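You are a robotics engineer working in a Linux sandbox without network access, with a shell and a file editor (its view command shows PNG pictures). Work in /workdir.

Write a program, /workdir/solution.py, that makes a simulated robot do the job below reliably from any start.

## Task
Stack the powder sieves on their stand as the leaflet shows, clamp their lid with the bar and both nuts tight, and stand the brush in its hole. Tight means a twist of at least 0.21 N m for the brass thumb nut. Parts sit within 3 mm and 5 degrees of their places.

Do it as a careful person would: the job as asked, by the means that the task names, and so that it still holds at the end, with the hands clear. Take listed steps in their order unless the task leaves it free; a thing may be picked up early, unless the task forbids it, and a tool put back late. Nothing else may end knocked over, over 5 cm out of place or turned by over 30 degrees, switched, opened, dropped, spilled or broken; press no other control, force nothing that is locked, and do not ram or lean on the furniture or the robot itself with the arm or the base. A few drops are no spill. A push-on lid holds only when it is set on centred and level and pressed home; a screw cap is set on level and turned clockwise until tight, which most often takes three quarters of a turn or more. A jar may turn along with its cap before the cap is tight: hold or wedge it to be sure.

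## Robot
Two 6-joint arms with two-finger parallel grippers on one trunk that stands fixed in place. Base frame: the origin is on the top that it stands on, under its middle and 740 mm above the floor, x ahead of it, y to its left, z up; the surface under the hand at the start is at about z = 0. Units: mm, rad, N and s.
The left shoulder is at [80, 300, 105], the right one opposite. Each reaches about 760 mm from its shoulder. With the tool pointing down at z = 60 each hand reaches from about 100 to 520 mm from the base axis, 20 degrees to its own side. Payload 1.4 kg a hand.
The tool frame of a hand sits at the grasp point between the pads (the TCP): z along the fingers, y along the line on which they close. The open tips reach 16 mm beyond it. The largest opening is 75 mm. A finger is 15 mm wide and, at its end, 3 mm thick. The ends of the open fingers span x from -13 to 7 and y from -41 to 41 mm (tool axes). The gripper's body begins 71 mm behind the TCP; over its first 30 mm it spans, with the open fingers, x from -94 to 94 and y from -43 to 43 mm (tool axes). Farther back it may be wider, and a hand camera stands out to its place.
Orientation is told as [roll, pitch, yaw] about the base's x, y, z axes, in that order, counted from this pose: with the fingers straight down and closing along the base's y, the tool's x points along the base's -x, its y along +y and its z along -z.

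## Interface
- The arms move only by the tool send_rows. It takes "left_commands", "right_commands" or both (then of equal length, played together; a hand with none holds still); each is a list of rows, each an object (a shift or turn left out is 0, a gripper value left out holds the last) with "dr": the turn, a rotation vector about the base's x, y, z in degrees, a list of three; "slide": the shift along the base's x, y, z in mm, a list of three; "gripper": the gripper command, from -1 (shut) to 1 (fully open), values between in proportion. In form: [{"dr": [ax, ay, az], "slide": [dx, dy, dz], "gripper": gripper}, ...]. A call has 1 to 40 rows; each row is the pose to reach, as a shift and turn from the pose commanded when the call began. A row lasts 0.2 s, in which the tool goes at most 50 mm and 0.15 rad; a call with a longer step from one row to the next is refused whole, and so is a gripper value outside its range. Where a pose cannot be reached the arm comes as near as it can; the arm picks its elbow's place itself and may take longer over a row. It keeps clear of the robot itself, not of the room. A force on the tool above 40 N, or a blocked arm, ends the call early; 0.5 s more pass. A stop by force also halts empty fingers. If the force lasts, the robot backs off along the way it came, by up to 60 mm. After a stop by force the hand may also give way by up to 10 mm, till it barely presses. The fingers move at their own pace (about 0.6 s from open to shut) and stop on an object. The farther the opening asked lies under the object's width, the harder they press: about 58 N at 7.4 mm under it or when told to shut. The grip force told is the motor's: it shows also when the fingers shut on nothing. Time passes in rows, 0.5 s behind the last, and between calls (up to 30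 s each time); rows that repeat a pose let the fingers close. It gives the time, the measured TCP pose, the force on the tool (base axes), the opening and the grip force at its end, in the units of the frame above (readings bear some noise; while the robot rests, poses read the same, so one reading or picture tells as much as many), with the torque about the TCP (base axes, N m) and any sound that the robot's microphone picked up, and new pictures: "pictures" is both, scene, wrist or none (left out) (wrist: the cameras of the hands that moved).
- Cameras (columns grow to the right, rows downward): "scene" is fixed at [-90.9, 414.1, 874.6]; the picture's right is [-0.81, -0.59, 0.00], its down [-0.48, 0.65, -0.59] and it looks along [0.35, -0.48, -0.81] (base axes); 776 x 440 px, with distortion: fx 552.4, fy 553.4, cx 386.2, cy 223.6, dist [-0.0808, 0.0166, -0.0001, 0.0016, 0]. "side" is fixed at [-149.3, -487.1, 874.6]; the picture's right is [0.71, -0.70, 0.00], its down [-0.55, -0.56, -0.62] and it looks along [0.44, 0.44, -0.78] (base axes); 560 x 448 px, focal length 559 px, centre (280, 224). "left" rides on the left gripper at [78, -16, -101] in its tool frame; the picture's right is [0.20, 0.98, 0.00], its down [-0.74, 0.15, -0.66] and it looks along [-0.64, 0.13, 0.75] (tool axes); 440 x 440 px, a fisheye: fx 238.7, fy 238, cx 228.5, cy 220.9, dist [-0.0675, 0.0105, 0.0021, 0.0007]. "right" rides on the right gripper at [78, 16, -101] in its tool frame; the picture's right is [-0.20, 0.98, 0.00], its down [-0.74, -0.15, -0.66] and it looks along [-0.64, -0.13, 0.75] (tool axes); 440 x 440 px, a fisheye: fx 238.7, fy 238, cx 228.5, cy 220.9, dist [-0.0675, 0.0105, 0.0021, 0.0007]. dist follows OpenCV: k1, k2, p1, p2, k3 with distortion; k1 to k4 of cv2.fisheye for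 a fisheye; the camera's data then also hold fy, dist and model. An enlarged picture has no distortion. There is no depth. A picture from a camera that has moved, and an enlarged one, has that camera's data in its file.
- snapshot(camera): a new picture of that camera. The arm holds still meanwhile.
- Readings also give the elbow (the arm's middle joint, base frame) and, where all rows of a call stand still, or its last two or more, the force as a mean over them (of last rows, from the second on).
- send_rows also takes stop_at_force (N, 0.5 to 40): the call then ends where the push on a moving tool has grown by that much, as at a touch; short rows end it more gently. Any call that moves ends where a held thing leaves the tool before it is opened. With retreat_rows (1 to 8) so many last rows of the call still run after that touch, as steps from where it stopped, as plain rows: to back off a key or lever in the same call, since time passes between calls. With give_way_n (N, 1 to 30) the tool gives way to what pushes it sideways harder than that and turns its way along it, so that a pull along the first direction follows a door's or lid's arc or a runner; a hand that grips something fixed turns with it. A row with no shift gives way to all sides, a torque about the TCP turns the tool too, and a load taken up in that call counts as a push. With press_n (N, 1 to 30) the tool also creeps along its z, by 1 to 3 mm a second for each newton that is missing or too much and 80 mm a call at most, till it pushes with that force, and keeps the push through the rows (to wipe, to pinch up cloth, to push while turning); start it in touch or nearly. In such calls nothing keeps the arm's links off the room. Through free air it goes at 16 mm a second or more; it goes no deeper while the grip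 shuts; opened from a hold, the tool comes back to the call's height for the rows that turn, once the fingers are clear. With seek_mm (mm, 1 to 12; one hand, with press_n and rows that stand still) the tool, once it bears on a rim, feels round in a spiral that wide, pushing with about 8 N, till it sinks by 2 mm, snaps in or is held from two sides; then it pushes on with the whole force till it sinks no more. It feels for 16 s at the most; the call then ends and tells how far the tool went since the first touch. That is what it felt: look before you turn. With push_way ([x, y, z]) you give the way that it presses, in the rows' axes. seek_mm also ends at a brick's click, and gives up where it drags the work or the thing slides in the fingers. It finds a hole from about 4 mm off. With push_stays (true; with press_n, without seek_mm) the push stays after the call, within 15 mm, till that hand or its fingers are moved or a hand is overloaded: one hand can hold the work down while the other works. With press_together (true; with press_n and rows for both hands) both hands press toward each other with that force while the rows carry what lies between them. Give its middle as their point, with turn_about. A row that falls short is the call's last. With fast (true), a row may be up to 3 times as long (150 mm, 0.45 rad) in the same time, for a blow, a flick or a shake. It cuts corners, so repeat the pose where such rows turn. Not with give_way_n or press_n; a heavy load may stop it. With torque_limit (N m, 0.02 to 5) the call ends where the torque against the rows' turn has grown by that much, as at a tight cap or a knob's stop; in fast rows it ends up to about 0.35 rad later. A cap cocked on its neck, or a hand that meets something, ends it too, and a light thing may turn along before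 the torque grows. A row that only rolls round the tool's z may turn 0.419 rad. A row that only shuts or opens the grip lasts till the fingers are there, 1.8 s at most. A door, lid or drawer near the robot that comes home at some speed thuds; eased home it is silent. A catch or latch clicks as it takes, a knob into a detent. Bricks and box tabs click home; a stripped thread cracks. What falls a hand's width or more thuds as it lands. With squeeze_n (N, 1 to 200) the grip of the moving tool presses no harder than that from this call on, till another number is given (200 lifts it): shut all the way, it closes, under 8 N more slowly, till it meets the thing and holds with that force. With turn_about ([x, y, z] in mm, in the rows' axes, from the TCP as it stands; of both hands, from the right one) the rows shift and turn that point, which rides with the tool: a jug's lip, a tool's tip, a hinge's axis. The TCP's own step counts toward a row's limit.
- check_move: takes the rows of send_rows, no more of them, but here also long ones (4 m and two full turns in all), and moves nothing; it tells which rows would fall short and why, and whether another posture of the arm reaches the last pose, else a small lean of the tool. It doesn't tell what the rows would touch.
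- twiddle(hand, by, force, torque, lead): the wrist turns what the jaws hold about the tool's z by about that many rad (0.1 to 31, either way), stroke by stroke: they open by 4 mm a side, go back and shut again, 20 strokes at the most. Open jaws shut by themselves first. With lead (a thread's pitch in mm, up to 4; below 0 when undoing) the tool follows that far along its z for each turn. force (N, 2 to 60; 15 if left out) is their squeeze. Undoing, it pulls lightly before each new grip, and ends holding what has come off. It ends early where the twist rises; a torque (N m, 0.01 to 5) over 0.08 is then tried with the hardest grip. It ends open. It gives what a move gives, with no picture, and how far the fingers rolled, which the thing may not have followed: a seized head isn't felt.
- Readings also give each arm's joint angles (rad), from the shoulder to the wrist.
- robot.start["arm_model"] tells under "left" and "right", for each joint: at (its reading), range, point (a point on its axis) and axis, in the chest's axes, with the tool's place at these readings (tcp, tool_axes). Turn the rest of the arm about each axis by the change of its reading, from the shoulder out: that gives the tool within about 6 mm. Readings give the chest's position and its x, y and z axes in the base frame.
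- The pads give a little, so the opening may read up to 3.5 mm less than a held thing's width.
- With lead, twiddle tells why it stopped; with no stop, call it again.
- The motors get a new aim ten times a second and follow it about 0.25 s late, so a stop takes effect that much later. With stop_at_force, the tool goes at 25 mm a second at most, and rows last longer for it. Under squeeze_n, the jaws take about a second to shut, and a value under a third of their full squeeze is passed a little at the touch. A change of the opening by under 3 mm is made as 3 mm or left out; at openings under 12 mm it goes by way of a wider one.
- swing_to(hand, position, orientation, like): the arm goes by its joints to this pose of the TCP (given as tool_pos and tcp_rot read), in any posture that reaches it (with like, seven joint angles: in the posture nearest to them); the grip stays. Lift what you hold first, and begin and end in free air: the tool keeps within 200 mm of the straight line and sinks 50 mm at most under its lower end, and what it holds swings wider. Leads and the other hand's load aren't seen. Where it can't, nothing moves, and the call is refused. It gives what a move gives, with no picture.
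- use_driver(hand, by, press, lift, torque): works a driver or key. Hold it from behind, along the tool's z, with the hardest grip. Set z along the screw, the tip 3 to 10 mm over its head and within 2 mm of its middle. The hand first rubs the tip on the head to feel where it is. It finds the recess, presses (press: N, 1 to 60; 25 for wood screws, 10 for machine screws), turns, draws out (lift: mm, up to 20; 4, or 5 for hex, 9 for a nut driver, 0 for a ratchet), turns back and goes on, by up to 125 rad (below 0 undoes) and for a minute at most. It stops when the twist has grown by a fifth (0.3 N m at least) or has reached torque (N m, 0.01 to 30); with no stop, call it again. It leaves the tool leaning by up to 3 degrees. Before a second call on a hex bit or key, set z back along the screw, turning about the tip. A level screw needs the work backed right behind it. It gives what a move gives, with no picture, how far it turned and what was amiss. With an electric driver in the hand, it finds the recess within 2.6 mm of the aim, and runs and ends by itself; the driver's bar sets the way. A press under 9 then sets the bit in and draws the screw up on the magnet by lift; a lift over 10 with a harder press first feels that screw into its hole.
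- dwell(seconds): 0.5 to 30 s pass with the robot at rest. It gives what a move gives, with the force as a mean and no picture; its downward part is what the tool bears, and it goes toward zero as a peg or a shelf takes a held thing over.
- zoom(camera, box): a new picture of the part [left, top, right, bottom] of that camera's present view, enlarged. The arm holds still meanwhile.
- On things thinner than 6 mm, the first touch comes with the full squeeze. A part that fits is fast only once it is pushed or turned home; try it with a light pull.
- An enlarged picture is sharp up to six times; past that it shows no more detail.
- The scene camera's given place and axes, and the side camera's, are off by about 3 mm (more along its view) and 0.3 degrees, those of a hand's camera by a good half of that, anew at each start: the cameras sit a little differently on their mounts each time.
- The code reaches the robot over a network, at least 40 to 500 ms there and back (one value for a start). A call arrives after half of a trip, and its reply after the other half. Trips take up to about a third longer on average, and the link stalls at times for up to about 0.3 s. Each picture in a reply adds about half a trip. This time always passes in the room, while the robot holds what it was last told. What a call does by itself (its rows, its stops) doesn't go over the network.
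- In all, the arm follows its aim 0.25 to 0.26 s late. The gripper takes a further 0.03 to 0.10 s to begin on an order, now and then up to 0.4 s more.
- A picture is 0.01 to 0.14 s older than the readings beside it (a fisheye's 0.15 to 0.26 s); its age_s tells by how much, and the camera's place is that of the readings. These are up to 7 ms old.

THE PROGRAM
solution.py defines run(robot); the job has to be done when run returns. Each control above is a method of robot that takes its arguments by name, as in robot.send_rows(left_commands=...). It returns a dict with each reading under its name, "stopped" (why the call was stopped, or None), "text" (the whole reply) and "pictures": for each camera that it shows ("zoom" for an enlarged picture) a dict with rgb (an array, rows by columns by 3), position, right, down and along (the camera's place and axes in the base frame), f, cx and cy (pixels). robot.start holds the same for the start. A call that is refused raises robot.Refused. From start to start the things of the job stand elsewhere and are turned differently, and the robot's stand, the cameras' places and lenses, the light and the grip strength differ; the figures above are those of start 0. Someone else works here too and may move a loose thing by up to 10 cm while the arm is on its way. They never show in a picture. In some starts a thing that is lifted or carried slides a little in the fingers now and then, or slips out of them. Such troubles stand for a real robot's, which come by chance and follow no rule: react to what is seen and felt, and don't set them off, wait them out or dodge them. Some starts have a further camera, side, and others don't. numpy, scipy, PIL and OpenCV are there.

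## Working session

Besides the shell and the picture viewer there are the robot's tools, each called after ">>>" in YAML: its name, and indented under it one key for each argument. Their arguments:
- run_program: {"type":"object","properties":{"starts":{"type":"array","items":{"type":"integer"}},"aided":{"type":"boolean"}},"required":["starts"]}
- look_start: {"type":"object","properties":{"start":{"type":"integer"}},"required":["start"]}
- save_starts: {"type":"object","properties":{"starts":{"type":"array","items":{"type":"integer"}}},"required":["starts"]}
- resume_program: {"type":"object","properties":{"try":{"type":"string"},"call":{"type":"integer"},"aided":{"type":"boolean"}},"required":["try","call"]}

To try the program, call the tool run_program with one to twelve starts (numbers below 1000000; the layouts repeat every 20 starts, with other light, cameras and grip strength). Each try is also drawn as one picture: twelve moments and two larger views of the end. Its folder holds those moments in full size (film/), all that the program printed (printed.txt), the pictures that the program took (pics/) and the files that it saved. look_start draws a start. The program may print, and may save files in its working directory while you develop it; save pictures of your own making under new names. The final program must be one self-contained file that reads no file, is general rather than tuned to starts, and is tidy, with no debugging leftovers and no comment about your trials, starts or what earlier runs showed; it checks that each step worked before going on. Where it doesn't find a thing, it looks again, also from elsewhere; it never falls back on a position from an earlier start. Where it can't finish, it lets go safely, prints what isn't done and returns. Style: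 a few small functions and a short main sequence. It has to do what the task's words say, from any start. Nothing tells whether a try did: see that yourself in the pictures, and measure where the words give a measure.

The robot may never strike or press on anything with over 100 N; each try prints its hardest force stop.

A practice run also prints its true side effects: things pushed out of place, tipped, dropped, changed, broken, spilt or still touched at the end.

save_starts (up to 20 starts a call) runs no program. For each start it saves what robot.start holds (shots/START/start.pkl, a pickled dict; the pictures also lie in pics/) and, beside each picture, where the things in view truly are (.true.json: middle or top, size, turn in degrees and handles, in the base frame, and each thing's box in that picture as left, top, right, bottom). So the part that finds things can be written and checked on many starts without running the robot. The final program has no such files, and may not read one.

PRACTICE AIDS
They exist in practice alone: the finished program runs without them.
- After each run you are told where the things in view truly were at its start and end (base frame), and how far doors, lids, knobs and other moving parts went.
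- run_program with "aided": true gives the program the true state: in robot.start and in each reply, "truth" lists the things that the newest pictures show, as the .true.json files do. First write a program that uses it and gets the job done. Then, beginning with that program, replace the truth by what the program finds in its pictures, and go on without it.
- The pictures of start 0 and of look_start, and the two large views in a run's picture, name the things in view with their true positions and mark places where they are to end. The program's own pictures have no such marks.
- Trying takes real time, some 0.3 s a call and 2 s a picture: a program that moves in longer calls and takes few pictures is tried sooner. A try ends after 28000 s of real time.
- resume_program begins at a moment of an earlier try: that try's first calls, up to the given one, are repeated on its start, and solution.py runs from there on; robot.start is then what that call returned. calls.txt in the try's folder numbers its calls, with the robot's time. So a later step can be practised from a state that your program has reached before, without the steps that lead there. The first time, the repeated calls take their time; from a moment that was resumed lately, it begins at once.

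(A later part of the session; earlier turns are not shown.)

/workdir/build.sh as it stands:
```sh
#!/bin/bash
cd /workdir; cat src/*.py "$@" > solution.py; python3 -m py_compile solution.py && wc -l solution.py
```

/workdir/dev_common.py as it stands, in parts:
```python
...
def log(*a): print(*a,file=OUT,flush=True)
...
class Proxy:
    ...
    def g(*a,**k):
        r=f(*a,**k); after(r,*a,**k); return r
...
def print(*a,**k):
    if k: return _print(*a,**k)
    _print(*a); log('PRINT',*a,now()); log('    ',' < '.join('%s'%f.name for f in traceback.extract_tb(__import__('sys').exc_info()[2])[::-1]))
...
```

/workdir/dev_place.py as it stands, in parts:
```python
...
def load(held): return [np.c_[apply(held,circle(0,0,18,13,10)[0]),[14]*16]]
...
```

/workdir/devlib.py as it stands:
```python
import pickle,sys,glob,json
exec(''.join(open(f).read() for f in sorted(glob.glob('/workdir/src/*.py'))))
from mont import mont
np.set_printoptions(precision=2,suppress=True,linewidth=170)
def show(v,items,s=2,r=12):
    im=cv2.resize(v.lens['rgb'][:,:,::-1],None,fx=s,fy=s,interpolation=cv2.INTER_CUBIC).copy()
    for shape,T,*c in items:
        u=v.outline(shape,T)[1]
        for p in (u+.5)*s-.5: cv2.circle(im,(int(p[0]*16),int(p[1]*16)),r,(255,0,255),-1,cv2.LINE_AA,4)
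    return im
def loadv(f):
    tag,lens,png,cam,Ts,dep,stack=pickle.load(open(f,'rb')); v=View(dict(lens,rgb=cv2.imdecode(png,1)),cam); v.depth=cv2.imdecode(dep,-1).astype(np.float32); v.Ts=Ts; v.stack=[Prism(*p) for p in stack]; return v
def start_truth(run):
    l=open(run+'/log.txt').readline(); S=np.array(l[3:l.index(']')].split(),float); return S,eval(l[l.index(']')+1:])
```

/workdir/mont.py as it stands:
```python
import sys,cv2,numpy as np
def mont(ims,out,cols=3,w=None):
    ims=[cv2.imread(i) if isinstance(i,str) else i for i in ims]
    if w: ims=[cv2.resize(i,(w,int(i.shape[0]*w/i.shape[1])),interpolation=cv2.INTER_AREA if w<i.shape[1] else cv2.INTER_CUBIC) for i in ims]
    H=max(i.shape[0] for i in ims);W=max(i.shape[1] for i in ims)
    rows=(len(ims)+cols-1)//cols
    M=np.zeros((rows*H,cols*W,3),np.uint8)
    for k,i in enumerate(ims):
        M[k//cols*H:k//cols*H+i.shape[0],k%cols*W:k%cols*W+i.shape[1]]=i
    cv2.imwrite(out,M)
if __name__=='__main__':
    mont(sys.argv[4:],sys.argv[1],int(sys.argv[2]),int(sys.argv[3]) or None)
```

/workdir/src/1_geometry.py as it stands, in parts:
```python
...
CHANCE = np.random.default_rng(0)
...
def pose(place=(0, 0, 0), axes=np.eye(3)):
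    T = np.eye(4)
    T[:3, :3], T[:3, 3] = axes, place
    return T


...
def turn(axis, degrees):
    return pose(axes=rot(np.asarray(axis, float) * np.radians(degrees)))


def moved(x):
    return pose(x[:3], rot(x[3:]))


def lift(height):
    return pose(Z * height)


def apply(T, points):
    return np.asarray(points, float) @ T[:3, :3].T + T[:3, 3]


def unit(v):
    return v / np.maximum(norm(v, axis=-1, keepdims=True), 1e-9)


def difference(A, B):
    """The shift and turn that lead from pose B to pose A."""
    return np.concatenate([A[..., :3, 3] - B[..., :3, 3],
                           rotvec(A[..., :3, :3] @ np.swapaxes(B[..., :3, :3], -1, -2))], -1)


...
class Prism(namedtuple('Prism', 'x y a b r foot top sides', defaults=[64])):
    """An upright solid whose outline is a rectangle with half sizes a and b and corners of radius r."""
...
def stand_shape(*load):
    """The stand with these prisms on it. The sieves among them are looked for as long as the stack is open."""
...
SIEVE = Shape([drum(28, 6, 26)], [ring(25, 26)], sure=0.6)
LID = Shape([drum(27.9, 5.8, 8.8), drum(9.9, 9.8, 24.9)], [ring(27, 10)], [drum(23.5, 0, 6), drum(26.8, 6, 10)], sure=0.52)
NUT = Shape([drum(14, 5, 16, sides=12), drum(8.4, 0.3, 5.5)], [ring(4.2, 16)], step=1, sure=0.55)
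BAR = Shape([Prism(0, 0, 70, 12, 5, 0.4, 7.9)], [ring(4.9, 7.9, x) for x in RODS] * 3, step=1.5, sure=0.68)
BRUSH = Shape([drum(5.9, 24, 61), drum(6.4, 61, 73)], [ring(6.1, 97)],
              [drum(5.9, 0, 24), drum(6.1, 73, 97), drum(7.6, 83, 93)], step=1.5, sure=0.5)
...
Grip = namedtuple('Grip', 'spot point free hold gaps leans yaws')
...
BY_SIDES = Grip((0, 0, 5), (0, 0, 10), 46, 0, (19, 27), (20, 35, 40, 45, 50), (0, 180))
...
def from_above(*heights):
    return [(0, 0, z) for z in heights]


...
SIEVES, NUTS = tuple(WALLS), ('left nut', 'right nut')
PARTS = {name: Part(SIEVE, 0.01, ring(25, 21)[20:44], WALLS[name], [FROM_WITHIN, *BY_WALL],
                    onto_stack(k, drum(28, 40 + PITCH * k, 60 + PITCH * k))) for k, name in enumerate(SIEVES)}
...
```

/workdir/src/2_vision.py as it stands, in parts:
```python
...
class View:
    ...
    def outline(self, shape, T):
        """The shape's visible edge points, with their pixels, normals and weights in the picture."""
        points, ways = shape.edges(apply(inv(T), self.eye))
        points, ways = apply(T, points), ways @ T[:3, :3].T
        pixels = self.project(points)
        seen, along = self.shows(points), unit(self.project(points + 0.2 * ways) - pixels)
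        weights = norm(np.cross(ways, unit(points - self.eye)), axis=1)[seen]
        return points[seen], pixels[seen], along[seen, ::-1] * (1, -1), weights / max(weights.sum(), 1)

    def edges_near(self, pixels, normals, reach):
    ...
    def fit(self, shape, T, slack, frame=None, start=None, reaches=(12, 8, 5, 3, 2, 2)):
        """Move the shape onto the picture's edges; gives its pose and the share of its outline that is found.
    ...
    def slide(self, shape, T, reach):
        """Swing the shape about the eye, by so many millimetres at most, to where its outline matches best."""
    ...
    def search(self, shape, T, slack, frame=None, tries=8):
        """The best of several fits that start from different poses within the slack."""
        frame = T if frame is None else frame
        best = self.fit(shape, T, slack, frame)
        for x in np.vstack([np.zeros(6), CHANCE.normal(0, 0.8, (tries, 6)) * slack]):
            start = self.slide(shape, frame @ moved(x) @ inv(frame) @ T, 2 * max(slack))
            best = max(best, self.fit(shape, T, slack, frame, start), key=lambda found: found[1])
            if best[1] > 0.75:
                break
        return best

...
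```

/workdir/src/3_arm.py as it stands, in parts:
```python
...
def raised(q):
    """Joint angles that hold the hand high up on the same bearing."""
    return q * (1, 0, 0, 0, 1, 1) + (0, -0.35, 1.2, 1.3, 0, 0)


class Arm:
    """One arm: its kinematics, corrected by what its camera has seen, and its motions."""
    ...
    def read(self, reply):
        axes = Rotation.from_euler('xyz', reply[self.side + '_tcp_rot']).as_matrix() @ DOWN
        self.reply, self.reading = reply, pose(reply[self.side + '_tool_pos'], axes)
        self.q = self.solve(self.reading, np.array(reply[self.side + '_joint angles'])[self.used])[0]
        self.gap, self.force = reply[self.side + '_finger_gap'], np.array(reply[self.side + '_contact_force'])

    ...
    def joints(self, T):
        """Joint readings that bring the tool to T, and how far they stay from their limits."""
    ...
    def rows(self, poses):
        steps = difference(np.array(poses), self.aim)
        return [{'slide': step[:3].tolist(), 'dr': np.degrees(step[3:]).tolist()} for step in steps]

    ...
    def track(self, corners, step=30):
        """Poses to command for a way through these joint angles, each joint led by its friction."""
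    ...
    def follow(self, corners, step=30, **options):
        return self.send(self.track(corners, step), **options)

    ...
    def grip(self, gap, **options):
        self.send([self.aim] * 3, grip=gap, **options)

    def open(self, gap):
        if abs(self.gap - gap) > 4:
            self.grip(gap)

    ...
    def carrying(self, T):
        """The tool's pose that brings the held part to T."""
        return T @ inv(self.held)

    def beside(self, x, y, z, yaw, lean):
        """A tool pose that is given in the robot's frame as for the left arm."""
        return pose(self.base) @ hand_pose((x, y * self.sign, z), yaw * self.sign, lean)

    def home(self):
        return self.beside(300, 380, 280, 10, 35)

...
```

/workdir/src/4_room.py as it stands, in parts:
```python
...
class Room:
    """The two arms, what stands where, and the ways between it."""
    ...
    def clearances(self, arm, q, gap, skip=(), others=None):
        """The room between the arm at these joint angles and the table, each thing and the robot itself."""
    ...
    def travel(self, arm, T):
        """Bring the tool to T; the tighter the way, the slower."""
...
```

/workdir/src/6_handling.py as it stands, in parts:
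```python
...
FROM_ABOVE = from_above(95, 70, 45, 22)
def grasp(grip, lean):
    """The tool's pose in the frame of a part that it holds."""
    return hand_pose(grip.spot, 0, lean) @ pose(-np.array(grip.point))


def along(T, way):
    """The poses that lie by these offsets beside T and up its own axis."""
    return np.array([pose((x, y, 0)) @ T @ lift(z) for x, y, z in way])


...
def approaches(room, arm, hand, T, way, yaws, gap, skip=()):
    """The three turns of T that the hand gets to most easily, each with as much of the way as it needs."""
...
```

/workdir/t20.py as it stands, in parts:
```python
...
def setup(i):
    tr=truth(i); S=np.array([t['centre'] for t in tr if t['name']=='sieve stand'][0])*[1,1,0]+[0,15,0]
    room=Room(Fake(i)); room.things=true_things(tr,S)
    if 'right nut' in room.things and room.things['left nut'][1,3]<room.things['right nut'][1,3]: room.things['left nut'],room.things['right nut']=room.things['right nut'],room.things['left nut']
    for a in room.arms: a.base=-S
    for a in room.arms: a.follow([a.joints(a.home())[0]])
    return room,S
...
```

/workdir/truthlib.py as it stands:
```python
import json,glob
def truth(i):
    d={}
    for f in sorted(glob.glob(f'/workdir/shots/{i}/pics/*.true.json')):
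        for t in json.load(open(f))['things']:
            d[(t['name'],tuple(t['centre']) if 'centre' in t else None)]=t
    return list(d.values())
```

```bash
cd /workdir/runs && for s in 19; do echo "=== $s"; head -1 030_start$s/log.txt | cut -c1-400; a=$(grep -n "SAVED bar" 030_start$s/log.txt | cut -d: -f1); b=$(grep -n "DONE bar" 030_start$s/log.txt | cut -d: -f1); sed -n "$a,${b}p" 030_start$s/log.txt | grep -E "bar|PRINT|plan|grip|fused" | cut -c1-170 | head -60; done
```

```text
=== 19
S [280.  25.   0.] [('pan', -119, -136, 13), ('white', -71, 136, 25), ('blue', 72, -290, 25), ('yellow', 224, 245, 25), ('green', 104, -7, 25), ('red', -99, 247, 22), ('black', 67, 209, 25), ('lid', -41, -305, 25), ('bar', 140, 195, 28), ('brush', 140, -283, 61), ('nut', 193, 114, 20), ('nut', 136, -87, 20), ('stand', 0, -15, 117)]
SAVED bar [t966 c663 cpu117 22:50]
 plan bar [141.6 194.4  18.3] t4 route ('left', (0, 0, 5), 50, -90, 2, 10, (-89, 2, 18)) [t966 c664 cpu118 22:50]
   see 206 l bar d [ 0.1 -5.3  3.8 -0.5  2.9  0.9] 0.75 at [136.3 194.5  22.2] t1 TRUE bar [140. 195.  24.] t0 y-90
   see 207 l bar d [-0.2  0.3 -0.1  0.8 -0.1 -0. ] 0.72 at [136.6 194.7  22.1] t1 TRUE bar [140. 195.  24.] t0 y-90
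   grip 23.1 52.4 F [4.6 1.7 1.5]
   see 208 l bar d [-1.5 -0.3 -6.5 -0.5  5.7  1. ] 0.52 at [136.8 197.1  58. ] t5 TRUE bar [141. 195.  67.] t0 y-90
   see 209 l bar d [-1.8 -0.1 -0.3  1.   0.5 -0.6] 0.61 at [ -2.6   3.5 254.6] t1 TRUE bar [ -4.   2. 261.] t5 y-91
   see 212 l bar d [-0.1 -0.   0.   0.  -0.  -0.1] 0.60 at [  0.3   0.2 232.8] t0 TRUE bar [  0.   0. 242.] t7 y-90
   see 215 r bar d [ 1.  -3.5  0.6  0.8  0.4  0.2] 0.31 at [ -3.8  -1.6 234. ] t1 TRUE bar [  0.   0. 242.] t7 y-90
PRINT bar: a part is not where it was expected [t1028 c712 cpu124 22:51]
 plan bar [  -5.3 -173.8   12. ] t0 route None [t1040 c716 cpu126 22:51]
 plan bar [ -40.3 -173.8   12. ] t0 route None [t1040 c716 cpu127 22:51]
 plan bar [  29.7 -173.8   12. ] t0 route None [t1040 c716 cpu127 22:51]
 plan bar [  -5.3 -208.8   12. ] t0 route None [t1040 c716 cpu128 22:51]
 plan bar [ -40.3 -208.8   12. ] t0 route None [t1040 c716 cpu129 22:51]
 plan bar [  29.7 -208.8   12. ] t0 route None [t1040 c716 cpu130 22:51]
 plan bar [ -5.3 141.2  12. ] t0 route None [t1040 c716 cpu130 22:51]
 plan bar [-40.3 141.2  12. ] t0 route None [t1040 c716 cpu131 22:51]
 plan bar [ 29.7 141.2  12. ] t0 route None [t1040 c716 cpu132 22:51]
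   see 216 l bar d [ 0.3 -0.3  0.2 -0.6 -0.2 -0.1] 0.59 at [  -9.3 -176.2   57.6] t1 TRUE bar [  -7. -174.   63.] t6 y-31
 plan bar [  -8.  -176.    11.7] t1 route None [t1085 c735 cpu139 22:52]
 plan bar [  -8.  -176.    11.7] t1 relay None [t1085 c735 cpu139 22:52]
PRINT bar: it cannot be taken where it lies [t1085 c735 cpu139 22:52]
   see 222 r bar d [-0.5 -0.5 -0.8 -6.3  1.6 -0.6] 0.70 at [  -7.1 -174.8    8.2] t10 TRUE bar [  -8. -174.   12.] t0 y-31
 plan bar [  -7.1 -174.8    8.2] t10 route None [t1113 c752 cpu145 22:52]
 plan bar [  -7.1 -174.8    8.2] t10 relay None [t1113 c752 cpu146 22:52]
PRINT bar: it cannot be taken where it lies [t1113 c752 cpu146 22:52]
   see 226 r bar d [ 0.4  0.3 -3.8 -0.5 -3.9  0.2] 0.81 at [ -11.3 -175.     6.8] t2 TRUE bar [  -8. -174.   12.] t0 y-31
 plan bar [ -11.3 -175.     6.8] t2 route None [t1142 c768 cpu152 22:53]
 plan bar [ -11.3 -175.     6.8] t2 relay None [t1142 c768 cpu152 22:53]
PRINT bar: it cannot be taken where it lies [t1142 c768 cpu152 22:53]
   see 230 r bar d [ 1.2  0.3 -4.6  0.6 -4.5 -0.2] 0.85 at [ -10.4 -176.7    5.9] t3 TRUE bar [  -8. -174.   12.] t0 y-31
 plan bar [ -10.4 -176.7    5.9] t3 route None [t1172 c784 cpu159 22:53]
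 plan bar [ -10.4 -176.7    5.9] t3 relay None [t1172 c784 cpu159 22:53]
PRINT bar: it cannot be taken where it lies [t1172 c784 cpu159 22:53]
   see 234 r bar d [ 0.6 -1.2 -2.9 -6.9 -4.3  0.2] 0.74 at [  -9.4 -174.2    4.2] t12 TRUE bar [  -8. -174.   12.] t0 y-31
 plan bar [  -9.4 -174.2    4.2] t12 route None [t1200 c800 cpu164 22:54]
 plan bar [  -9.4 -174.2    4.2] t12 relay None [t1200 c800 cpu165 22:54]
PRINT bar: it cannot be taken where it lies [t1200 c800 cpu165 22:54]
   see 238 r bar d [-0.2 -0.1 -0.5 -1.9 -1.6  0. ] 0.75 at [  -9.  -175.5    8.3] t4 TRUE bar [  -8. -174.   12.] t0 y-31
 plan bar [  -9.  -175.5    8.3] t4 route None [t1229 c816 cpu172 22:54]
 plan bar [  -9.  -175.5    8.3] t4 relay None [t1229 c816 cpu172 22:54]
PRINT bar: it cannot be taken where it lies [t1229 c816 cpu172 22:54]
   see 242 l bar d [ 3.1 -4.4  8.  -2.8 -2.7 -1.3] 0.70 at [  -8.8 -168.5   24.4] t11 TRUE bar [  -8. -174.   12.] t0 y-31
 plan bar [  -8.8 -168.5   24.4] t11 route ('right', (0, 0, 5), 40, -33, 2, 13, (89, 2, 18)) [t1251 c830 cpu179 22:54]
   see 243 r bar d [ 1.2 -6.7 -8.5  0.4 -3.5  2.3] 0.49 at [ -11.5 -173.1   14.8] t10 TRUE bar [  -8. -174.   12.] t0 y-31
   see 244 r bar d [ 1.5 -1.5 -2.9 -5.  -1.6  0.5] 0.52 at [ -10.9 -174.7   11.7] t4 TRUE bar [  -8. -174.   12.] t0 y-31
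   grip 22.9 53.0 F [-5.6 -1.7 21.5]
   see 245 r bar d [-1.8 -0.1 -4.6 -0.9  1.6 -0.2] 0.61 at [ -12.7 -167.4   44.8] t7 TRUE bar [ -12. -165.   45.] t7 y-31
   see 246 r bar d [-0.3  0.2  0.  -0.4  0.1  0.1] 0.63 at [ -2.5   5.5 255.3] t3 TRUE bar [ -2.   5. 255.] t2 y90
   see 249 r bar d [-0.1 -0.1 -0.   0.3  0.  -0.1] 0.65 at [ -0.1   0.1 232.7] t0 TRUE bar [  0.  -1. 234.] t0 y90
   see 252 l bar d [-1.  -1.1  0.7 -0.1  0.2 -0.5] 0.78 at [  0.9  -1.6 232.8] t0 TRUE bar [  0.  -1. 234.] t0 y90
  fused [ -0.3  -1.1 232.4   0.2   0.   90. ] TRUE bar [  0.  -1. 234.] t0 y90 F [-1.1 -1.8 -3.6]
   see 253 r bar d [ 0.  -0.  -0.   0.1  0.   0. ] 0.66 at [  0.3  -0.1 227.4] t0 TRUE bar [  0.   0. 229.] t0 y90
   see 256 l bar d [-2.  -0.9  0.2 -0.2 -0.1 -0.6] 0.79 at [  0.7   0.  227.3] t0 TRUE bar [  0.   0. 229.] t0 y90
  fused [ -0.4   0.4 227.2  -0.4   0.3  90. ] TRUE bar [  0.   0. 229.] t0 y90 F [-1.2 -1.1 -2.9]
   see 257 r bar d [-0.3 -0.2 -0.4  0.1  0.5 -0.2] 0.48 at [ -0.6  -0.4 197.5] t1 TRUE bar [  0.   0. 200.] t0 y90
   see 260 l bar d [-1.6 -0.6  0.2 -0.6 -0.5 -0.4] 0.66 at [  0.9  -0.3 198.2] t1 TRUE bar [  0.   0. 200.] t0 y90
  fused [  0.2   0.  198.1  -0.5   1.   89.9] TRUE bar [  0.   0. 200.] t0 y90 F [1.9 1.5 0.3]
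   see 261 l bar d [-0.1 -0.4 -1.5 -0.2  0.2 -0.1] 0.70 at [  0.4  -0.1 198.5] t0 TRUE bar [  0.   0. 200.] t0 y90
```

```bash
cd /workdir && python3 mont.py v/a.png 3 520 runs/030_start19/o207*.jpg runs/030_start19/o208*.jpg runs/030_start19/o209*.jpg runs/030_start19/o215*.jpg runs/030_start12/o235*.jpg runs/030_start19/o246*.jpg
```

```text
(no output)
```

View /workdir/v/a.png

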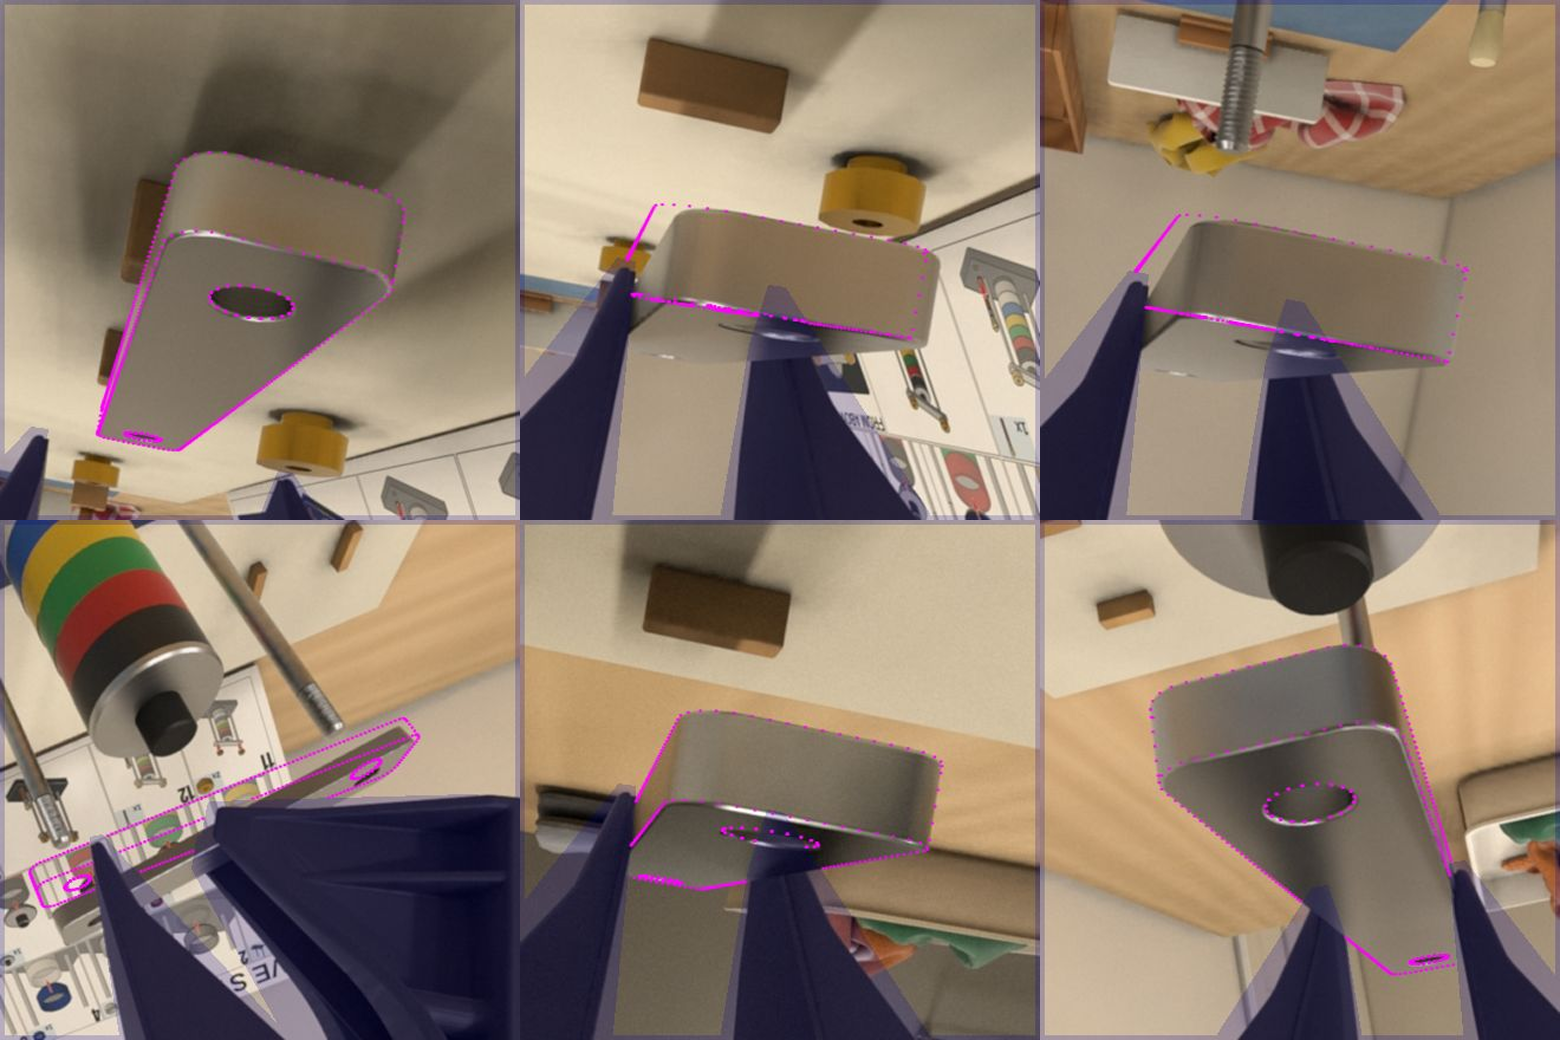

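```bash
cd /workdir && cat >> devlib.py <<'EOF'
class Fake:
    def __init__(s,i): s.start=pickle.load(open(f'shots/{i%20}/start.pkl','rb'))
    def check_move(s,**k): return {'text':''}
def restore(path,i=0):
    S,ds,rd=pickle.load(open('/workdir/runs/'+path,'rb')); room=Room.__new__(Room); room.arms=[]; room.robot=robot=Fake(i)
    for d in ds:
        a=Arm.__new__(Arm); a.__dict__.update(d); a.robot=robot; a.manner=a.manner and Grip(*a.manner); room.arms.append(a)
    room.arms[0].other,room.arms[1].other=room.arms[1],room.arms[0]
    room.__dict__.update(rd); room.stack=[Prism(*p) for p in room.stack]; room.looks={n:(PARTS[n].shape,*l) for n,l in room.looks.items()}
    return room,S
EOF
cat > t31.py <<'EOF'
from devlib import *
room,S=restore('030_start12/state_bar.pkl')
a=room.arms[0]; v=loadv(glob.glob('runs/030_start12/o235*.pkl')[0])
tool=v.camera@inv(a.mount); a.held=inv(tool)@v.Ts[0]; print(difference(inv(a.held),grasp(BY_SIDES,50)))
del room.things['bar']; a.load='bar'; a.gap=23; a.drift=pose()
for z in (80,55,33,4):
    T=a.carrying(lift(200+z)@turn(Z,-90)); q,m=a.joints(T); print(z,q,m,room.clearances(a,q,23))
print(a.limits, a.other.tool()[:3,3], a.other.home()[:3,3])
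EOF
python3 t31.py; sed -n 780,790p runs/030_start12/calls.txt | cut -c1-150
```

```text
[ 0.02 -0.18  0.51 -0.01  0.    0.  ]
80 [ 0.3  -0.14  1.37  1.52  0.73 -1.11] 0.011506072925496547 [276.13 264.13 305.7   59.06 293.92 302.47 299.5  957.   422.61 404.22]
55 [ 0.3  -0.19  1.52  1.42  0.73 -1.11] 0.11616932919348688 [251.13 239.13 297.15  34.46 272.81 281.97 285.71 957.   383.11 415.37]
33 [ 0.3  -0.23  1.64  1.33  0.73 -1.11] 0.20379456042023492 [229.13 217.13 289.63  14.07 254.82 264.56 274.89 957.   350.32 414.98]
4 [ 0.3  -0.26  1.79  1.22  0.73 -1.11] 0.3160169349332538 [200.13 188.13 279.71   1.   232.17 242.76 262.76 957.   310.86 404.18]
[[-2.58 -1.54  0.03 -1.54  0.03 -2.06]
 [ 3.02  2.06  3.05  1.54  3.11  2.06]] [  25.32 -512.42  281.21] [  17.79 -502.77  280.99]
780 965.2 s send_rows
781 966.3 s send_rows
782 967.4 s send_rows
783 968.9 s send_rows
784 970.6 s send_rows
785 972.7 s send_rows
786 972.9 s zoom
787 973.3 s check_move
```

```bash
cd /workdir && cat > dev_x.py <<'EOF'

def run(robot):
    robot=Proxy(robot); room=restore(robot,'030_start12/state_bar.pkl')
    for a in room.arms: a.read(robot.start); a.aim=a.reading; a.drift=pose(); a.follow(a.joints([a.beside(395, 300, 165, 0, 8), a.home()])[0])
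    import glob
    a=room.arms[0]; tag,lens,png,cam,Ts,dep,stack=pickle.load(open(glob.glob('/workdir/runs/030_start12/o235*.pkl')[0],'rb'))
    tool=cam@inv(a.mount); a.held=inv(tool)@Ts[0]; a.grip(46); room.stack=[]; room.things={}; room.loose=[]
    room.travel(a,tool); log(a.q)
    goal=a.joints(a.carrying(lift(255)@turn(Z,-90)))[0]
    for corners in ([raised(a.q),raised(goal),goal],[raised(a.q),raised(goal)],[raised(a.q)],[raised(a.q),goal]):
        poses=a.track(corners); rows=a.rows(poses[::-1][::1+len(poses)//40][::-1]); log(len(poses),len(rows),robot.check_move(left_commands=rows)['text'])
EOF
./build.sh dev_common.py dev_x.py
```

```text
1363 solution.py
```

>>> run_program:
  starts: [12]
  aided: true

```text
start 12: the program ran to its end; ended at 13 s after 10 calls; force stops 0; side effects: none; picture: runs/031_start12/film.png
truly, at the start (base frame, mm): steel sieve pan middle [159.0, -170.0, 13.0], turned 7.0 degrees; white powder sieve middle [280.0, 324.0, 25.0], turned 44.0 degrees; blue powder sieve middle [474.0, -122.0, 25.0], turned -180.0 degrees; yellow powder sieve middle [356.0, 432.0, 23.0], turned 18.0 degrees; green powder sieve middle [359.0, -63.0, 25.0], turned -90.0 degrees; red powder sieve middle [161.0, 304.0, 13.0], turned -173.0 degrees; black powder sieve middle [379.0, 81.0, 25.0], turned -40.0 degrees; sieve lid middle [301.0, -150.0, 25.0], turned 130.0 degrees; clamp bar middle [420.0, 320.0, 28.0], turned -90.0 degrees; sieve brush middle [420.0, -158.0, 61.0], turned -90.0 degrees; brass thumb nut middle [458.0, 19.0, 20.0], turned 127.0 degrees; brass thumb nut middle [437.0, -55.0, 20.0], turned 172.0 degrees; cream work board middle [350.0, 110.0, 17.0], turned -90.0 degrees; sieve stand middle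 [280.0, 110.0, 117.0], turned -90.0 degrees; divider middle [315.0, -500.0, 34.0], turned 0.0 degrees; slotted block middle [315.0, -500.0, 10.0], turned 0.0 degrees
truly, at the end (base frame, mm): steel sieve pan middle [159.0, -170.0, 13.0], turned 7.0 degrees; white powder sieve middle [280.0, 324.0, 25.0], turned 44.0 degrees; blue powder sieve middle [474.0, -122.0, 25.0], turned -180.0 degrees; yellow powder sieve middle [356.0, 432.0, 23.0], turned 18.0 degrees; green powder sieve middle [359.0, -63.0, 25.0], turned -90.0 degrees; red powder sieve middle [161.0, 304.0, 13.0], turned -173.0 degrees; black powder sieve middle [379.0, 81.0, 25.0], turned -40.0 degrees; sieve lid middle [301.0, -150.0, 25.0], turned 130.0 degrees; clamp bar middle [420.0, 320.0, 28.0], turned -90.0 degrees; sieve brush middle [420.0, -158.0, 61.0], turned -90.0 degrees; brass thumb nut middle [458.0, 19.0, 20.0], turned 127.0 degrees; brass thumb nut middle [437.0, -55.0, 20.0], turned 172.0 degrees; cream work board middle [350.0, 110.0, 17.0], turned -90.0 degrees; sieve stand middle [280.0, 110.0, 117.0], turned -90.0 degrees; leaflet middle [622.0, 110.0, 133.0], turned -90.0 degrees; divider middle [315.0, -500.0, 34.0], turned 0.0 degrees
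```

```bash
cd /workdir && cat runs/031_start12/log.txt | cut -c1-900
```

```text
[0.2 0.4 1.6 1.4 2.4 1.9]
54 27 left hand would fall short: row 24 (row 24: joint 4 at its end (1 is at the shoulder); short by 19.0 mm and 4.747 rad; another posture of the arm reaches the last pose)
48 24 left hand would fall short: row 24 (row 24: joint 4 at its end (1 is at the shoulder); short by 8.0 mm and 4.782 rad; another posture of the arm reaches the last pose)
16 16 every row is in reach
51 26 left hand would fall short: row 26 (row 26: joint 4 at its end (1 is at the shoulder); short by 5.0 mm and 4.381 rad; another posture of the arm reaches the last pose)
```

```bash
cd /workdir && grep -h REFUSED runs/0[23]*/log.txt | sort | uniq -c; cat > t32.py <<'EOF'
from t20 import *
G=Grip((0, 0, 8), (0, 0, 10), 46, 0, (19, 27), (20, 35, 40, 45, 50), (0, 180))
for i in range(20):
    room,S=setup(i); T=room.things['bar']; room.things={k:v for k,v in room.things.items() if k in('bar','brush',*NUTS)}
    for n in list(PARTS)[:8]: room.stack+=PARTS[n].route.prisms
    route=room.route('bar'); out=[]
    for a in room.arms:
        for lean in (20,30,35,40,45,50):
            h=grasp(G,lean); g=approaches(room,a,h,route.goal,from_above(80,50,33),route.yaws,46,['bar']); s=approaches(room,a,h,T,FROM_ABOVE,G.yaws,46,['bar'])
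            out.append('%s%d:%2d/%2d'%(a.side[0],lean,s[0].ease if s else 0,g[0].ease if g else 0))
    print(i,S[:2].astype(int),' '.join(out))
EOF
python3 t32.py
```

```text
     15   REFUSED send_rows row 1 steps farther than a row can; nothing moved
     34   REFUSED send_rows row 3 steps farther than a row can; nothing moved
0 [230 -75] l20:20/ 0 l30:20/ 0 l35:20/18 l40:19/18 l45:19/18 l50:19/18 r20: 0/ 0 r30:20/ 0 r35:20/14 r40:19/18 r45:19/18 r50:19/18
1 [280 -75] l20:20/ 0 l30:20/ 0 l35:20/ 8 l40:19/18 l45:19/18 l50:19/18 r20: 0/ 0 r30: 0/ 0 r35:14/ 8 r40:18/17 r45:19/18 r50:19/18
2 [280  25] l20:20/ 0 l30:20/ 0 l35:20/14 l40:19/18 l45:19/18 l50:19/18 r20: 0/ 0 r30: 0/ 0 r35: 0/16 r40: 0/18 r45: 0/18 r50: 0/18
3 [280 -25] l20:20/ 0 l30:20/ 0 l35:20/16 l40:19/18 l45:19/18 l50:19/18 r20: 0/ 0 r30: 0/ 0 r35: 0/15 r40: 0/18 r45: 0/18 r50: 7/18
4 [280  25] l20:20/ 0 l30:20/ 0 l35:20/15 l40:19/18 l45:19/18 l50:19/18 r20: 0/ 0 r30: 0/ 0 r35: 0/16 r40: 0/18 r45: 0/18 r50: 0/18
5 [280  75] l20:20/ 0 l30:20/ 0 l35:20/ 8 l40:19/17 l45:19/18 l50:17/18 r20: 0/ 0 r30: 0/ 0 r35: 0/ 8 r40: 0/18 r45: 0/18 r50: 0/18
6 [230 125] l20:20/ 0 l30:20/ 0 l35:20/ 0 l40:19/ 0 l45:19/11 l50: 9/15 r20: 0/ 0 r30: 0/ 0 r35: 0/ 0 r40: 0/18 r45: 0/18 r50: 0/18
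7 [280 -75] l20:20/ 0 l30:20/ 0 l35:20/ 8 l40:19/18 l45:19/18 l50:19/18 r20: 0/ 0 r30: 0/ 0 r35:14/ 8 r40:19/17 r45:19/18 r50:19/18
8 [280  75] l20:20/ 0 l30:20/ 0 l35:20/ 8 l40:19/17 l45:19/18 l50:17/18 r20: 0/ 0 r30: 0/ 0 r35: 0/ 8 r40: 0/18 r45: 0/18 r50: 0/18
9 [280  25] l20:20/ 0 l30:20/ 0 l35:20/15 l40:19/18 l45:19/18 l50:19/18 r20: 0/ 0 r30: 0/ 0 r35: 0/16 r40: 0/18 r45: 0/18 r50: 0/18
10 [280  25] l20:20/ 0 l30:20/ 0 l35:20/15 l40:19/18 l45:19/18 l50:19/18 r20: 0/ 0 r30: 0/ 0 r35: 0/16 r40: 0/18 r45: 0/18 r50: 0/18
11 [280 -75] l20:20/ 0 l30:20/ 0 l35:20/ 8 l40:19/18 l45:19/18 l50:19/18 r20: 0/ 0 r30: 0/ 0 r35:14/ 8 r40:18/17 r45:19/18 r50:19/18
12 [280 125] l20:20/ 0 l30:20/ 0 l35:20/ 0 l40:19/ 0 l45:19/ 0 l50:12/11 r20: 0/ 0 r30: 0/ 0 r35: 0/ 0 r40: 0/14 r45: 0/18 r50: 0/18
13 [280  75] l20:20/ 0 l30:20/ 0 l35:20/ 8 l40:19/17 l45:19/18 l50:17/18 r20: 0/ 0 r30: 0/ 0 r35: 0/ 8 r40: 0/18 r45: 0/18 r50: 0/18
14 [280 -75] l20:20/ 0 l30:20/ 0 l35:20/ 8 l40:19/18 l45:19/18 l50:19/18 r20: 0/ 0 r30: 0/ 0 r35:14/ 8 r40:19/17 r45:19/18 r50:19/18
15 [280 -75] l20:20/ 0 l30:20/ 0 l35:20/ 8 l40:19/18 l45:19/18 l50:19/18 r20: 0/ 0 r30: 0/ 0 r35:14/ 8 r40:19/17 r45:19/18 r50:19/18
16 [280 -75] l20:20/ 0 l30:20/ 0 l35:20/ 8 l40:19/18 l45:19/18 l50:19/18 r20: 0/ 0 r30: 0/ 0 r35:14/ 8 r40:19/17 r45:19/18 r50:19/18
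17 [280  25] l20:20/ 0 l30:20/ 0 l35:20/15 l40:19/18 l45:19/18 l50:19/18 r20: 0/ 0 r30: 0/ 0 r35: 0/16 r40: 0/18 r45: 0/18 r50: 0/18
18 [280  25] l20:20/ 0 l30:20/ 0 l35:20/15 l40:19/18 l45:19/18 l50:19/18 r20: 0/ 0 r30: 0/ 0 r35: 0/16 r40: 0/18 r45: 0/18 r50: 0/18
19 [280  25] l20:20/ 0 l30:20/ 0 l35:20/14 l40:19/18 l45:19/18 l50:19/18 r20: 0/ 0 r30: 0/ 0 r35: 0/16 r40: 0/18 r45: 0/18 r50: 0/18
```

```bash
cd /workdir && cat > t33.py <<'EOF'
from devlib import *
room,S=restore('030_start19/state_bar.pkl'); a=room.arms[0]
ims=[]
for n in (208,209,212,216):
    v=loadv(glob.glob('runs/030_start19/o%d*.pkl'%n)[0]); tool=v.camera@inv(a.mount); T=tool@inv(grasp(BY_SIDES,50)); F=T@pose(BY_SIDES.spot)
    for sl in ((3,1,3,.02,.08,.05),(3,1,3,.02,.04,.05)):
        T2,s=v.fit(BAR,T,sl,F); print(n,difference(inv(T)@T2,pose())*np.repeat([1,57.3],3),s)
        T3,s=v.search(BAR,T,sl,F); print('   ',difference(inv(T)@T3,pose())*np.repeat([1,57.3],3),s)
    ims+=[show(v,[(BAR,T)],1),show(v,[(BAR,T2)],1)]
cv2.imwrite('v/a.png',np.vstack([np.hstack([cv2.resize(i,(400,400)) for i in ims[k::2]]) for k in (0,1)]))
EOF
python3 t33.py
```

```text
208 [-0.92  0.25  0.79 -0.72 -0.17  0.14] 0.44380594330642087
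    [-1.09  0.28  0.83 -0.72 -0.17  0.24] 0.4646877376950659
208 [-0.96  0.26  0.79 -0.71 -0.16  0.17] 0.4444643632767516
    [-2.61 -1.2   0.94  0.08 -0.14 -0.57] 0.46947179815658424
209 [-0.7   0.42  0.47  0.88 -0.08 -0.06] 0.48298596026938756
    [-1.23  0.67  0.57 -0.18  0.13  0.7 ] 0.5369358792846849
209 [-0.69  0.43  0.47  0.89 -0.08 -0.05] 0.48740387057443835
    [-1.22  0.24  0.66 -0.19  0.05  0.33] 0.5282293056568954
212 [-1.13  0.67  0.58 -0.16  0.11  0.64] 0.5317834881916083
    [-3.64 -0.55 -6.23 -0.76  5.8   3.31] 0.5564219828630577
212 [-1.13  0.67  0.57 -0.16  0.12  0.64] 0.5344519578404151
    [-0.58  0.37  0.68 -0.27 -0.04  0.12] 0.540149557861168
216 [-0.92  0.4   0.59 -0.14  0.09  0.12] 0.5582450637176709
    [-0.92  0.4   0.59 -0.14  0.09  0.12] 0.5582450637176709
216 [-0.92  0.4   0.59 -0.14  0.09  0.13] 0.5590933153490572
    [-0.92  0.4   0.59 -0.14  0.09  0.13] 0.5590933153490572
```

View /workdir/v/a.png

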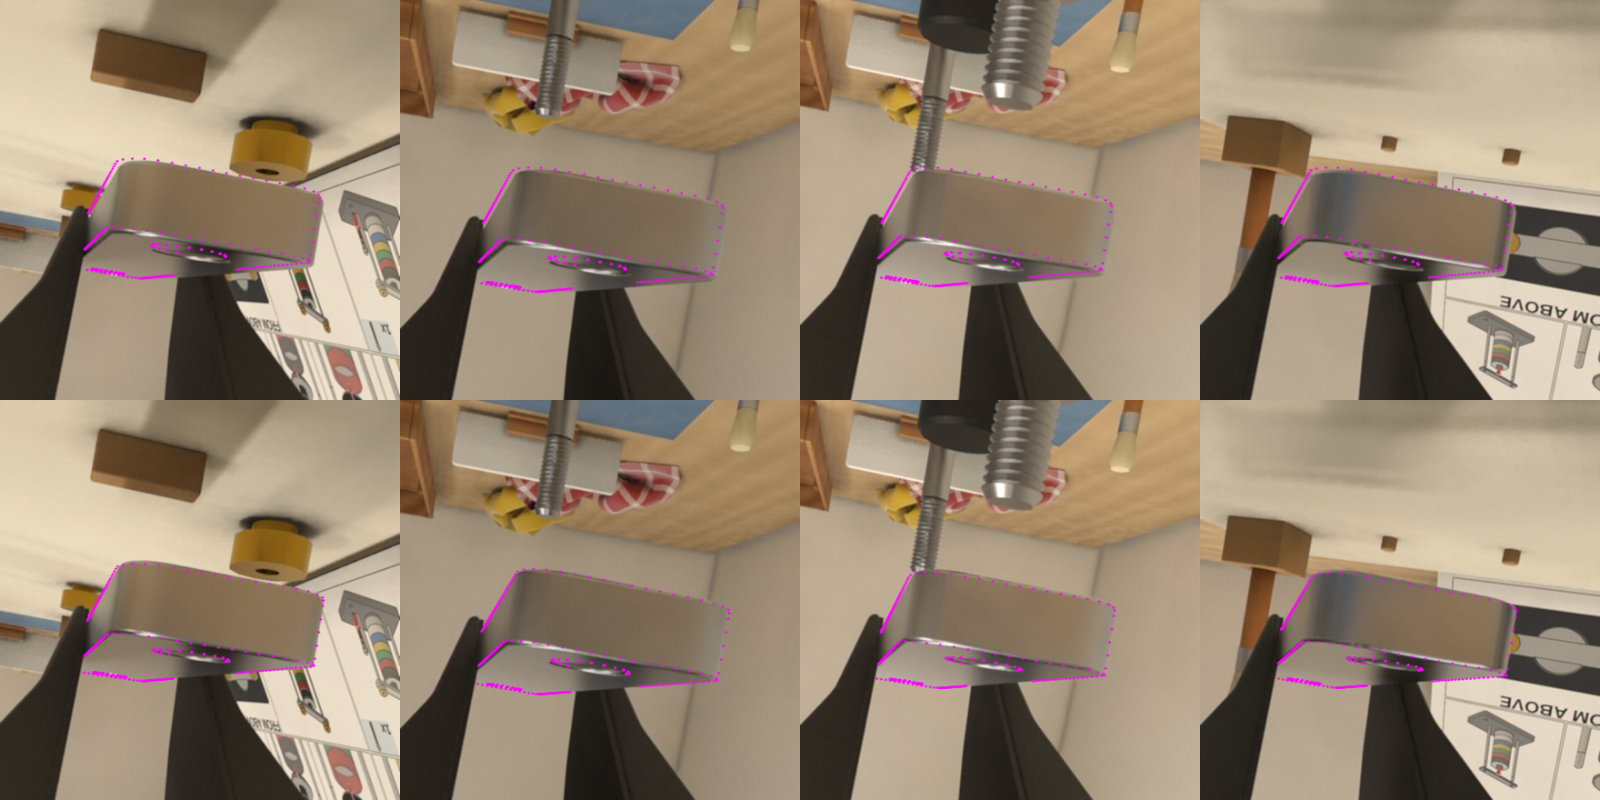

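```bash
cd /workdir && cp -r src bak/src_030 && python3 - <<'EOF'
import re
p='src/2_vision.py'; s=open(p).read()
s=s.replace("""        weights = norm(np.cross(ways, unit(points - self.eye)), axis=1)[seen]
        return points[seen], pixels[seen], along[seen, ::-1] * (1, -1), weights / max(weights.sum(), 1)
""","""        weights = (norm(np.cross(ways, points - self.eye), axis=1) / norm(points - self.eye, axis=1) ** 2)[seen]
        return points[seen], pixels[seen], along[seen, ::-1] * (1, -1), weights / max(weights.sum(), 1e-3)
""")
s=s.replace("""        \"\"\"The best of several fits that start from different poses within the slack.\"\"\"
        frame = T if frame is None else frame
        best = self.fit(shape, T, slack, frame)
        for x in np.vstack([np.zeros(6), CHANCE.normal(0, 0.8, (tries, 6)) * slack]):
            start = self.slide(shape, frame @ moved(x) @ inv(frame) @ T, 2 * max(slack))
            best = max(best, self.fit(shape, T, slack, frame, start), key=lambda found: found[1])
""","""        \"\"\"The best of several fits that start from different poses within the slack.\"\"\"
        frame = T if frame is None else frame
        best = self.fit(shape, T, slack, frame)
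        for x in np.vstack([np.zeros(6), CHANCE.normal(0, 0.8, (tries, 6)) * slack]):
            start = self.slide(shape, frame @ moved(x) @ inv(frame) @ T, 2 * max(slack))
            best = max(best, self.fit(shape, T, slack, frame, start), key=lambda found: found[1])
""")
open(p,'w').write(s)
EOF
python3 t33.py; cat > t34.py <<'EOF'
from devlib import *
import re
# refit of logged views with the new weights: change against the logged pose
SH={'sieve':SIEVE,'lid':LID,'nut':NUT,'bar':BAR,'brush':BRUSH}
res={}
for run in ('030_start0','030_start12','030_start19','030_start7'):
    sh={int(m[1]):float(m[2]) for m in re.finditer(r'see (\d+) . \w+ d \[[^]]*\] ([\d.]+)',open('runs/%s/log.txt'%run).read())}
    for f in sorted(glob.glob('runs/%s/o*.pkl'%run))[::2]:
        n=int(f.split('/o')[1][:3]); tag=f.split('_')[-1][1:-4]
        if n not in sh or sh[n]<.45: continue
        v=loadv(f); T=v.Ts[0]
        if tag=='stand': T2,s=v.fit(stand_shape(*v.stack),T,(6,6,6,.015,.015,.025),T@lift(120)); k=(0,0,40+20*min(len(v.stack),8))
        else: T2,s=v.fit(SH[tag],T,(3,3,3,.04,.04,.05)); k=(0,0,0)
        res.setdefault(tag,[]).append((norm(apply(T2,k)-apply(T,k)),s-sh[n],s))
for t,r in res.items(): r=np.array(r); print(t,len(r),'shift',np.percentile(r[:,0],[50,90,100]),'dshare',np.percentile(r[:,1],[0,10,50,90]),'share',np.percentile(r[:,2],[0,10,50,90]))
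EOF
python3 t34.py
```

```text
208 [-2.54 -1.07  0.96  0.11 -0.16 -0.48] 0.4960308684693773
    [-2.54 -1.07  0.96  0.11 -0.16 -0.48] 0.4960308684693773
208 [-2.54 -1.07  0.96  0.12 -0.16 -0.48] 0.49621426045199435
    [-2.99 -1.    0.88  0.41 -0.01 -0.26] 0.5108808877554323
209 [-0.69  0.4   0.5   0.91 -0.1  -0.08] 0.49262299233492507
    [-1.28  0.26  0.67 -0.23  0.04  0.37] 0.5541578364388874
209 [-0.69  0.4   0.5   0.91 -0.1  -0.08] 0.4924810981348116
    [-0.79  0.28  0.8  -0.54 -0.14  0.02] 0.5545782492278996
212 [-1.13  0.68  0.59 -0.18  0.11  0.65] 0.5470818580474431
    [-1.06  0.15 -6.88 -0.39  6.14 -0.17] 0.5999133349624071
212 [-1.13  0.68  0.59 -0.18  0.11  0.65] 0.5468219824886941
    [-0.54  0.31  0.84 -0.41 -0.18  0.06] 0.5523969571629755
216 [-2.96  0.55  0.85 -0.16  0.02  1.05] 0.5547727711850298
    [-0.92  0.4   0.58 -0.12  0.09  0.12] 0.5921987100837239
216 [-2.91  0.57  0.85 -0.19  0.01  1.06] 0.551002080285455
    [-0.92  0.4   0.58 -0.12  0.09  0.12] 0.5922592220942646
sieve 194 shift [0.03 0.15 0.55] dshare [-0.06 -0.02  0.    0.01] share [0.46 0.71 0.78 0.85]
nut 142 shift [0.01 0.08 0.79] dshare [-0.02 -0.01  0.    0.01] share [0.61 0.68 0.72 0.8 ]
brush 9 shift [0.39 2.11 3.25] dshare [-0.02 -0.01  0.01  0.03] share [0.44 0.58 0.63 0.68]
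stand 225 shift [0.12 0.48 2.74] dshare [-0.05 -0.03 -0.01  0.  ] share [0.6  0.68 0.74 0.79]
lid 27 shift [0.02 0.05 0.1 ] dshare [-0.01 -0.    0.01  0.01] share [0.56 0.64 0.72 0.77]
bar 28 shift [0.44 0.82 2.36] dshare [-0.02 -0.    0.01  0.04] share [0.57 0.65 0.73 0.82]
```

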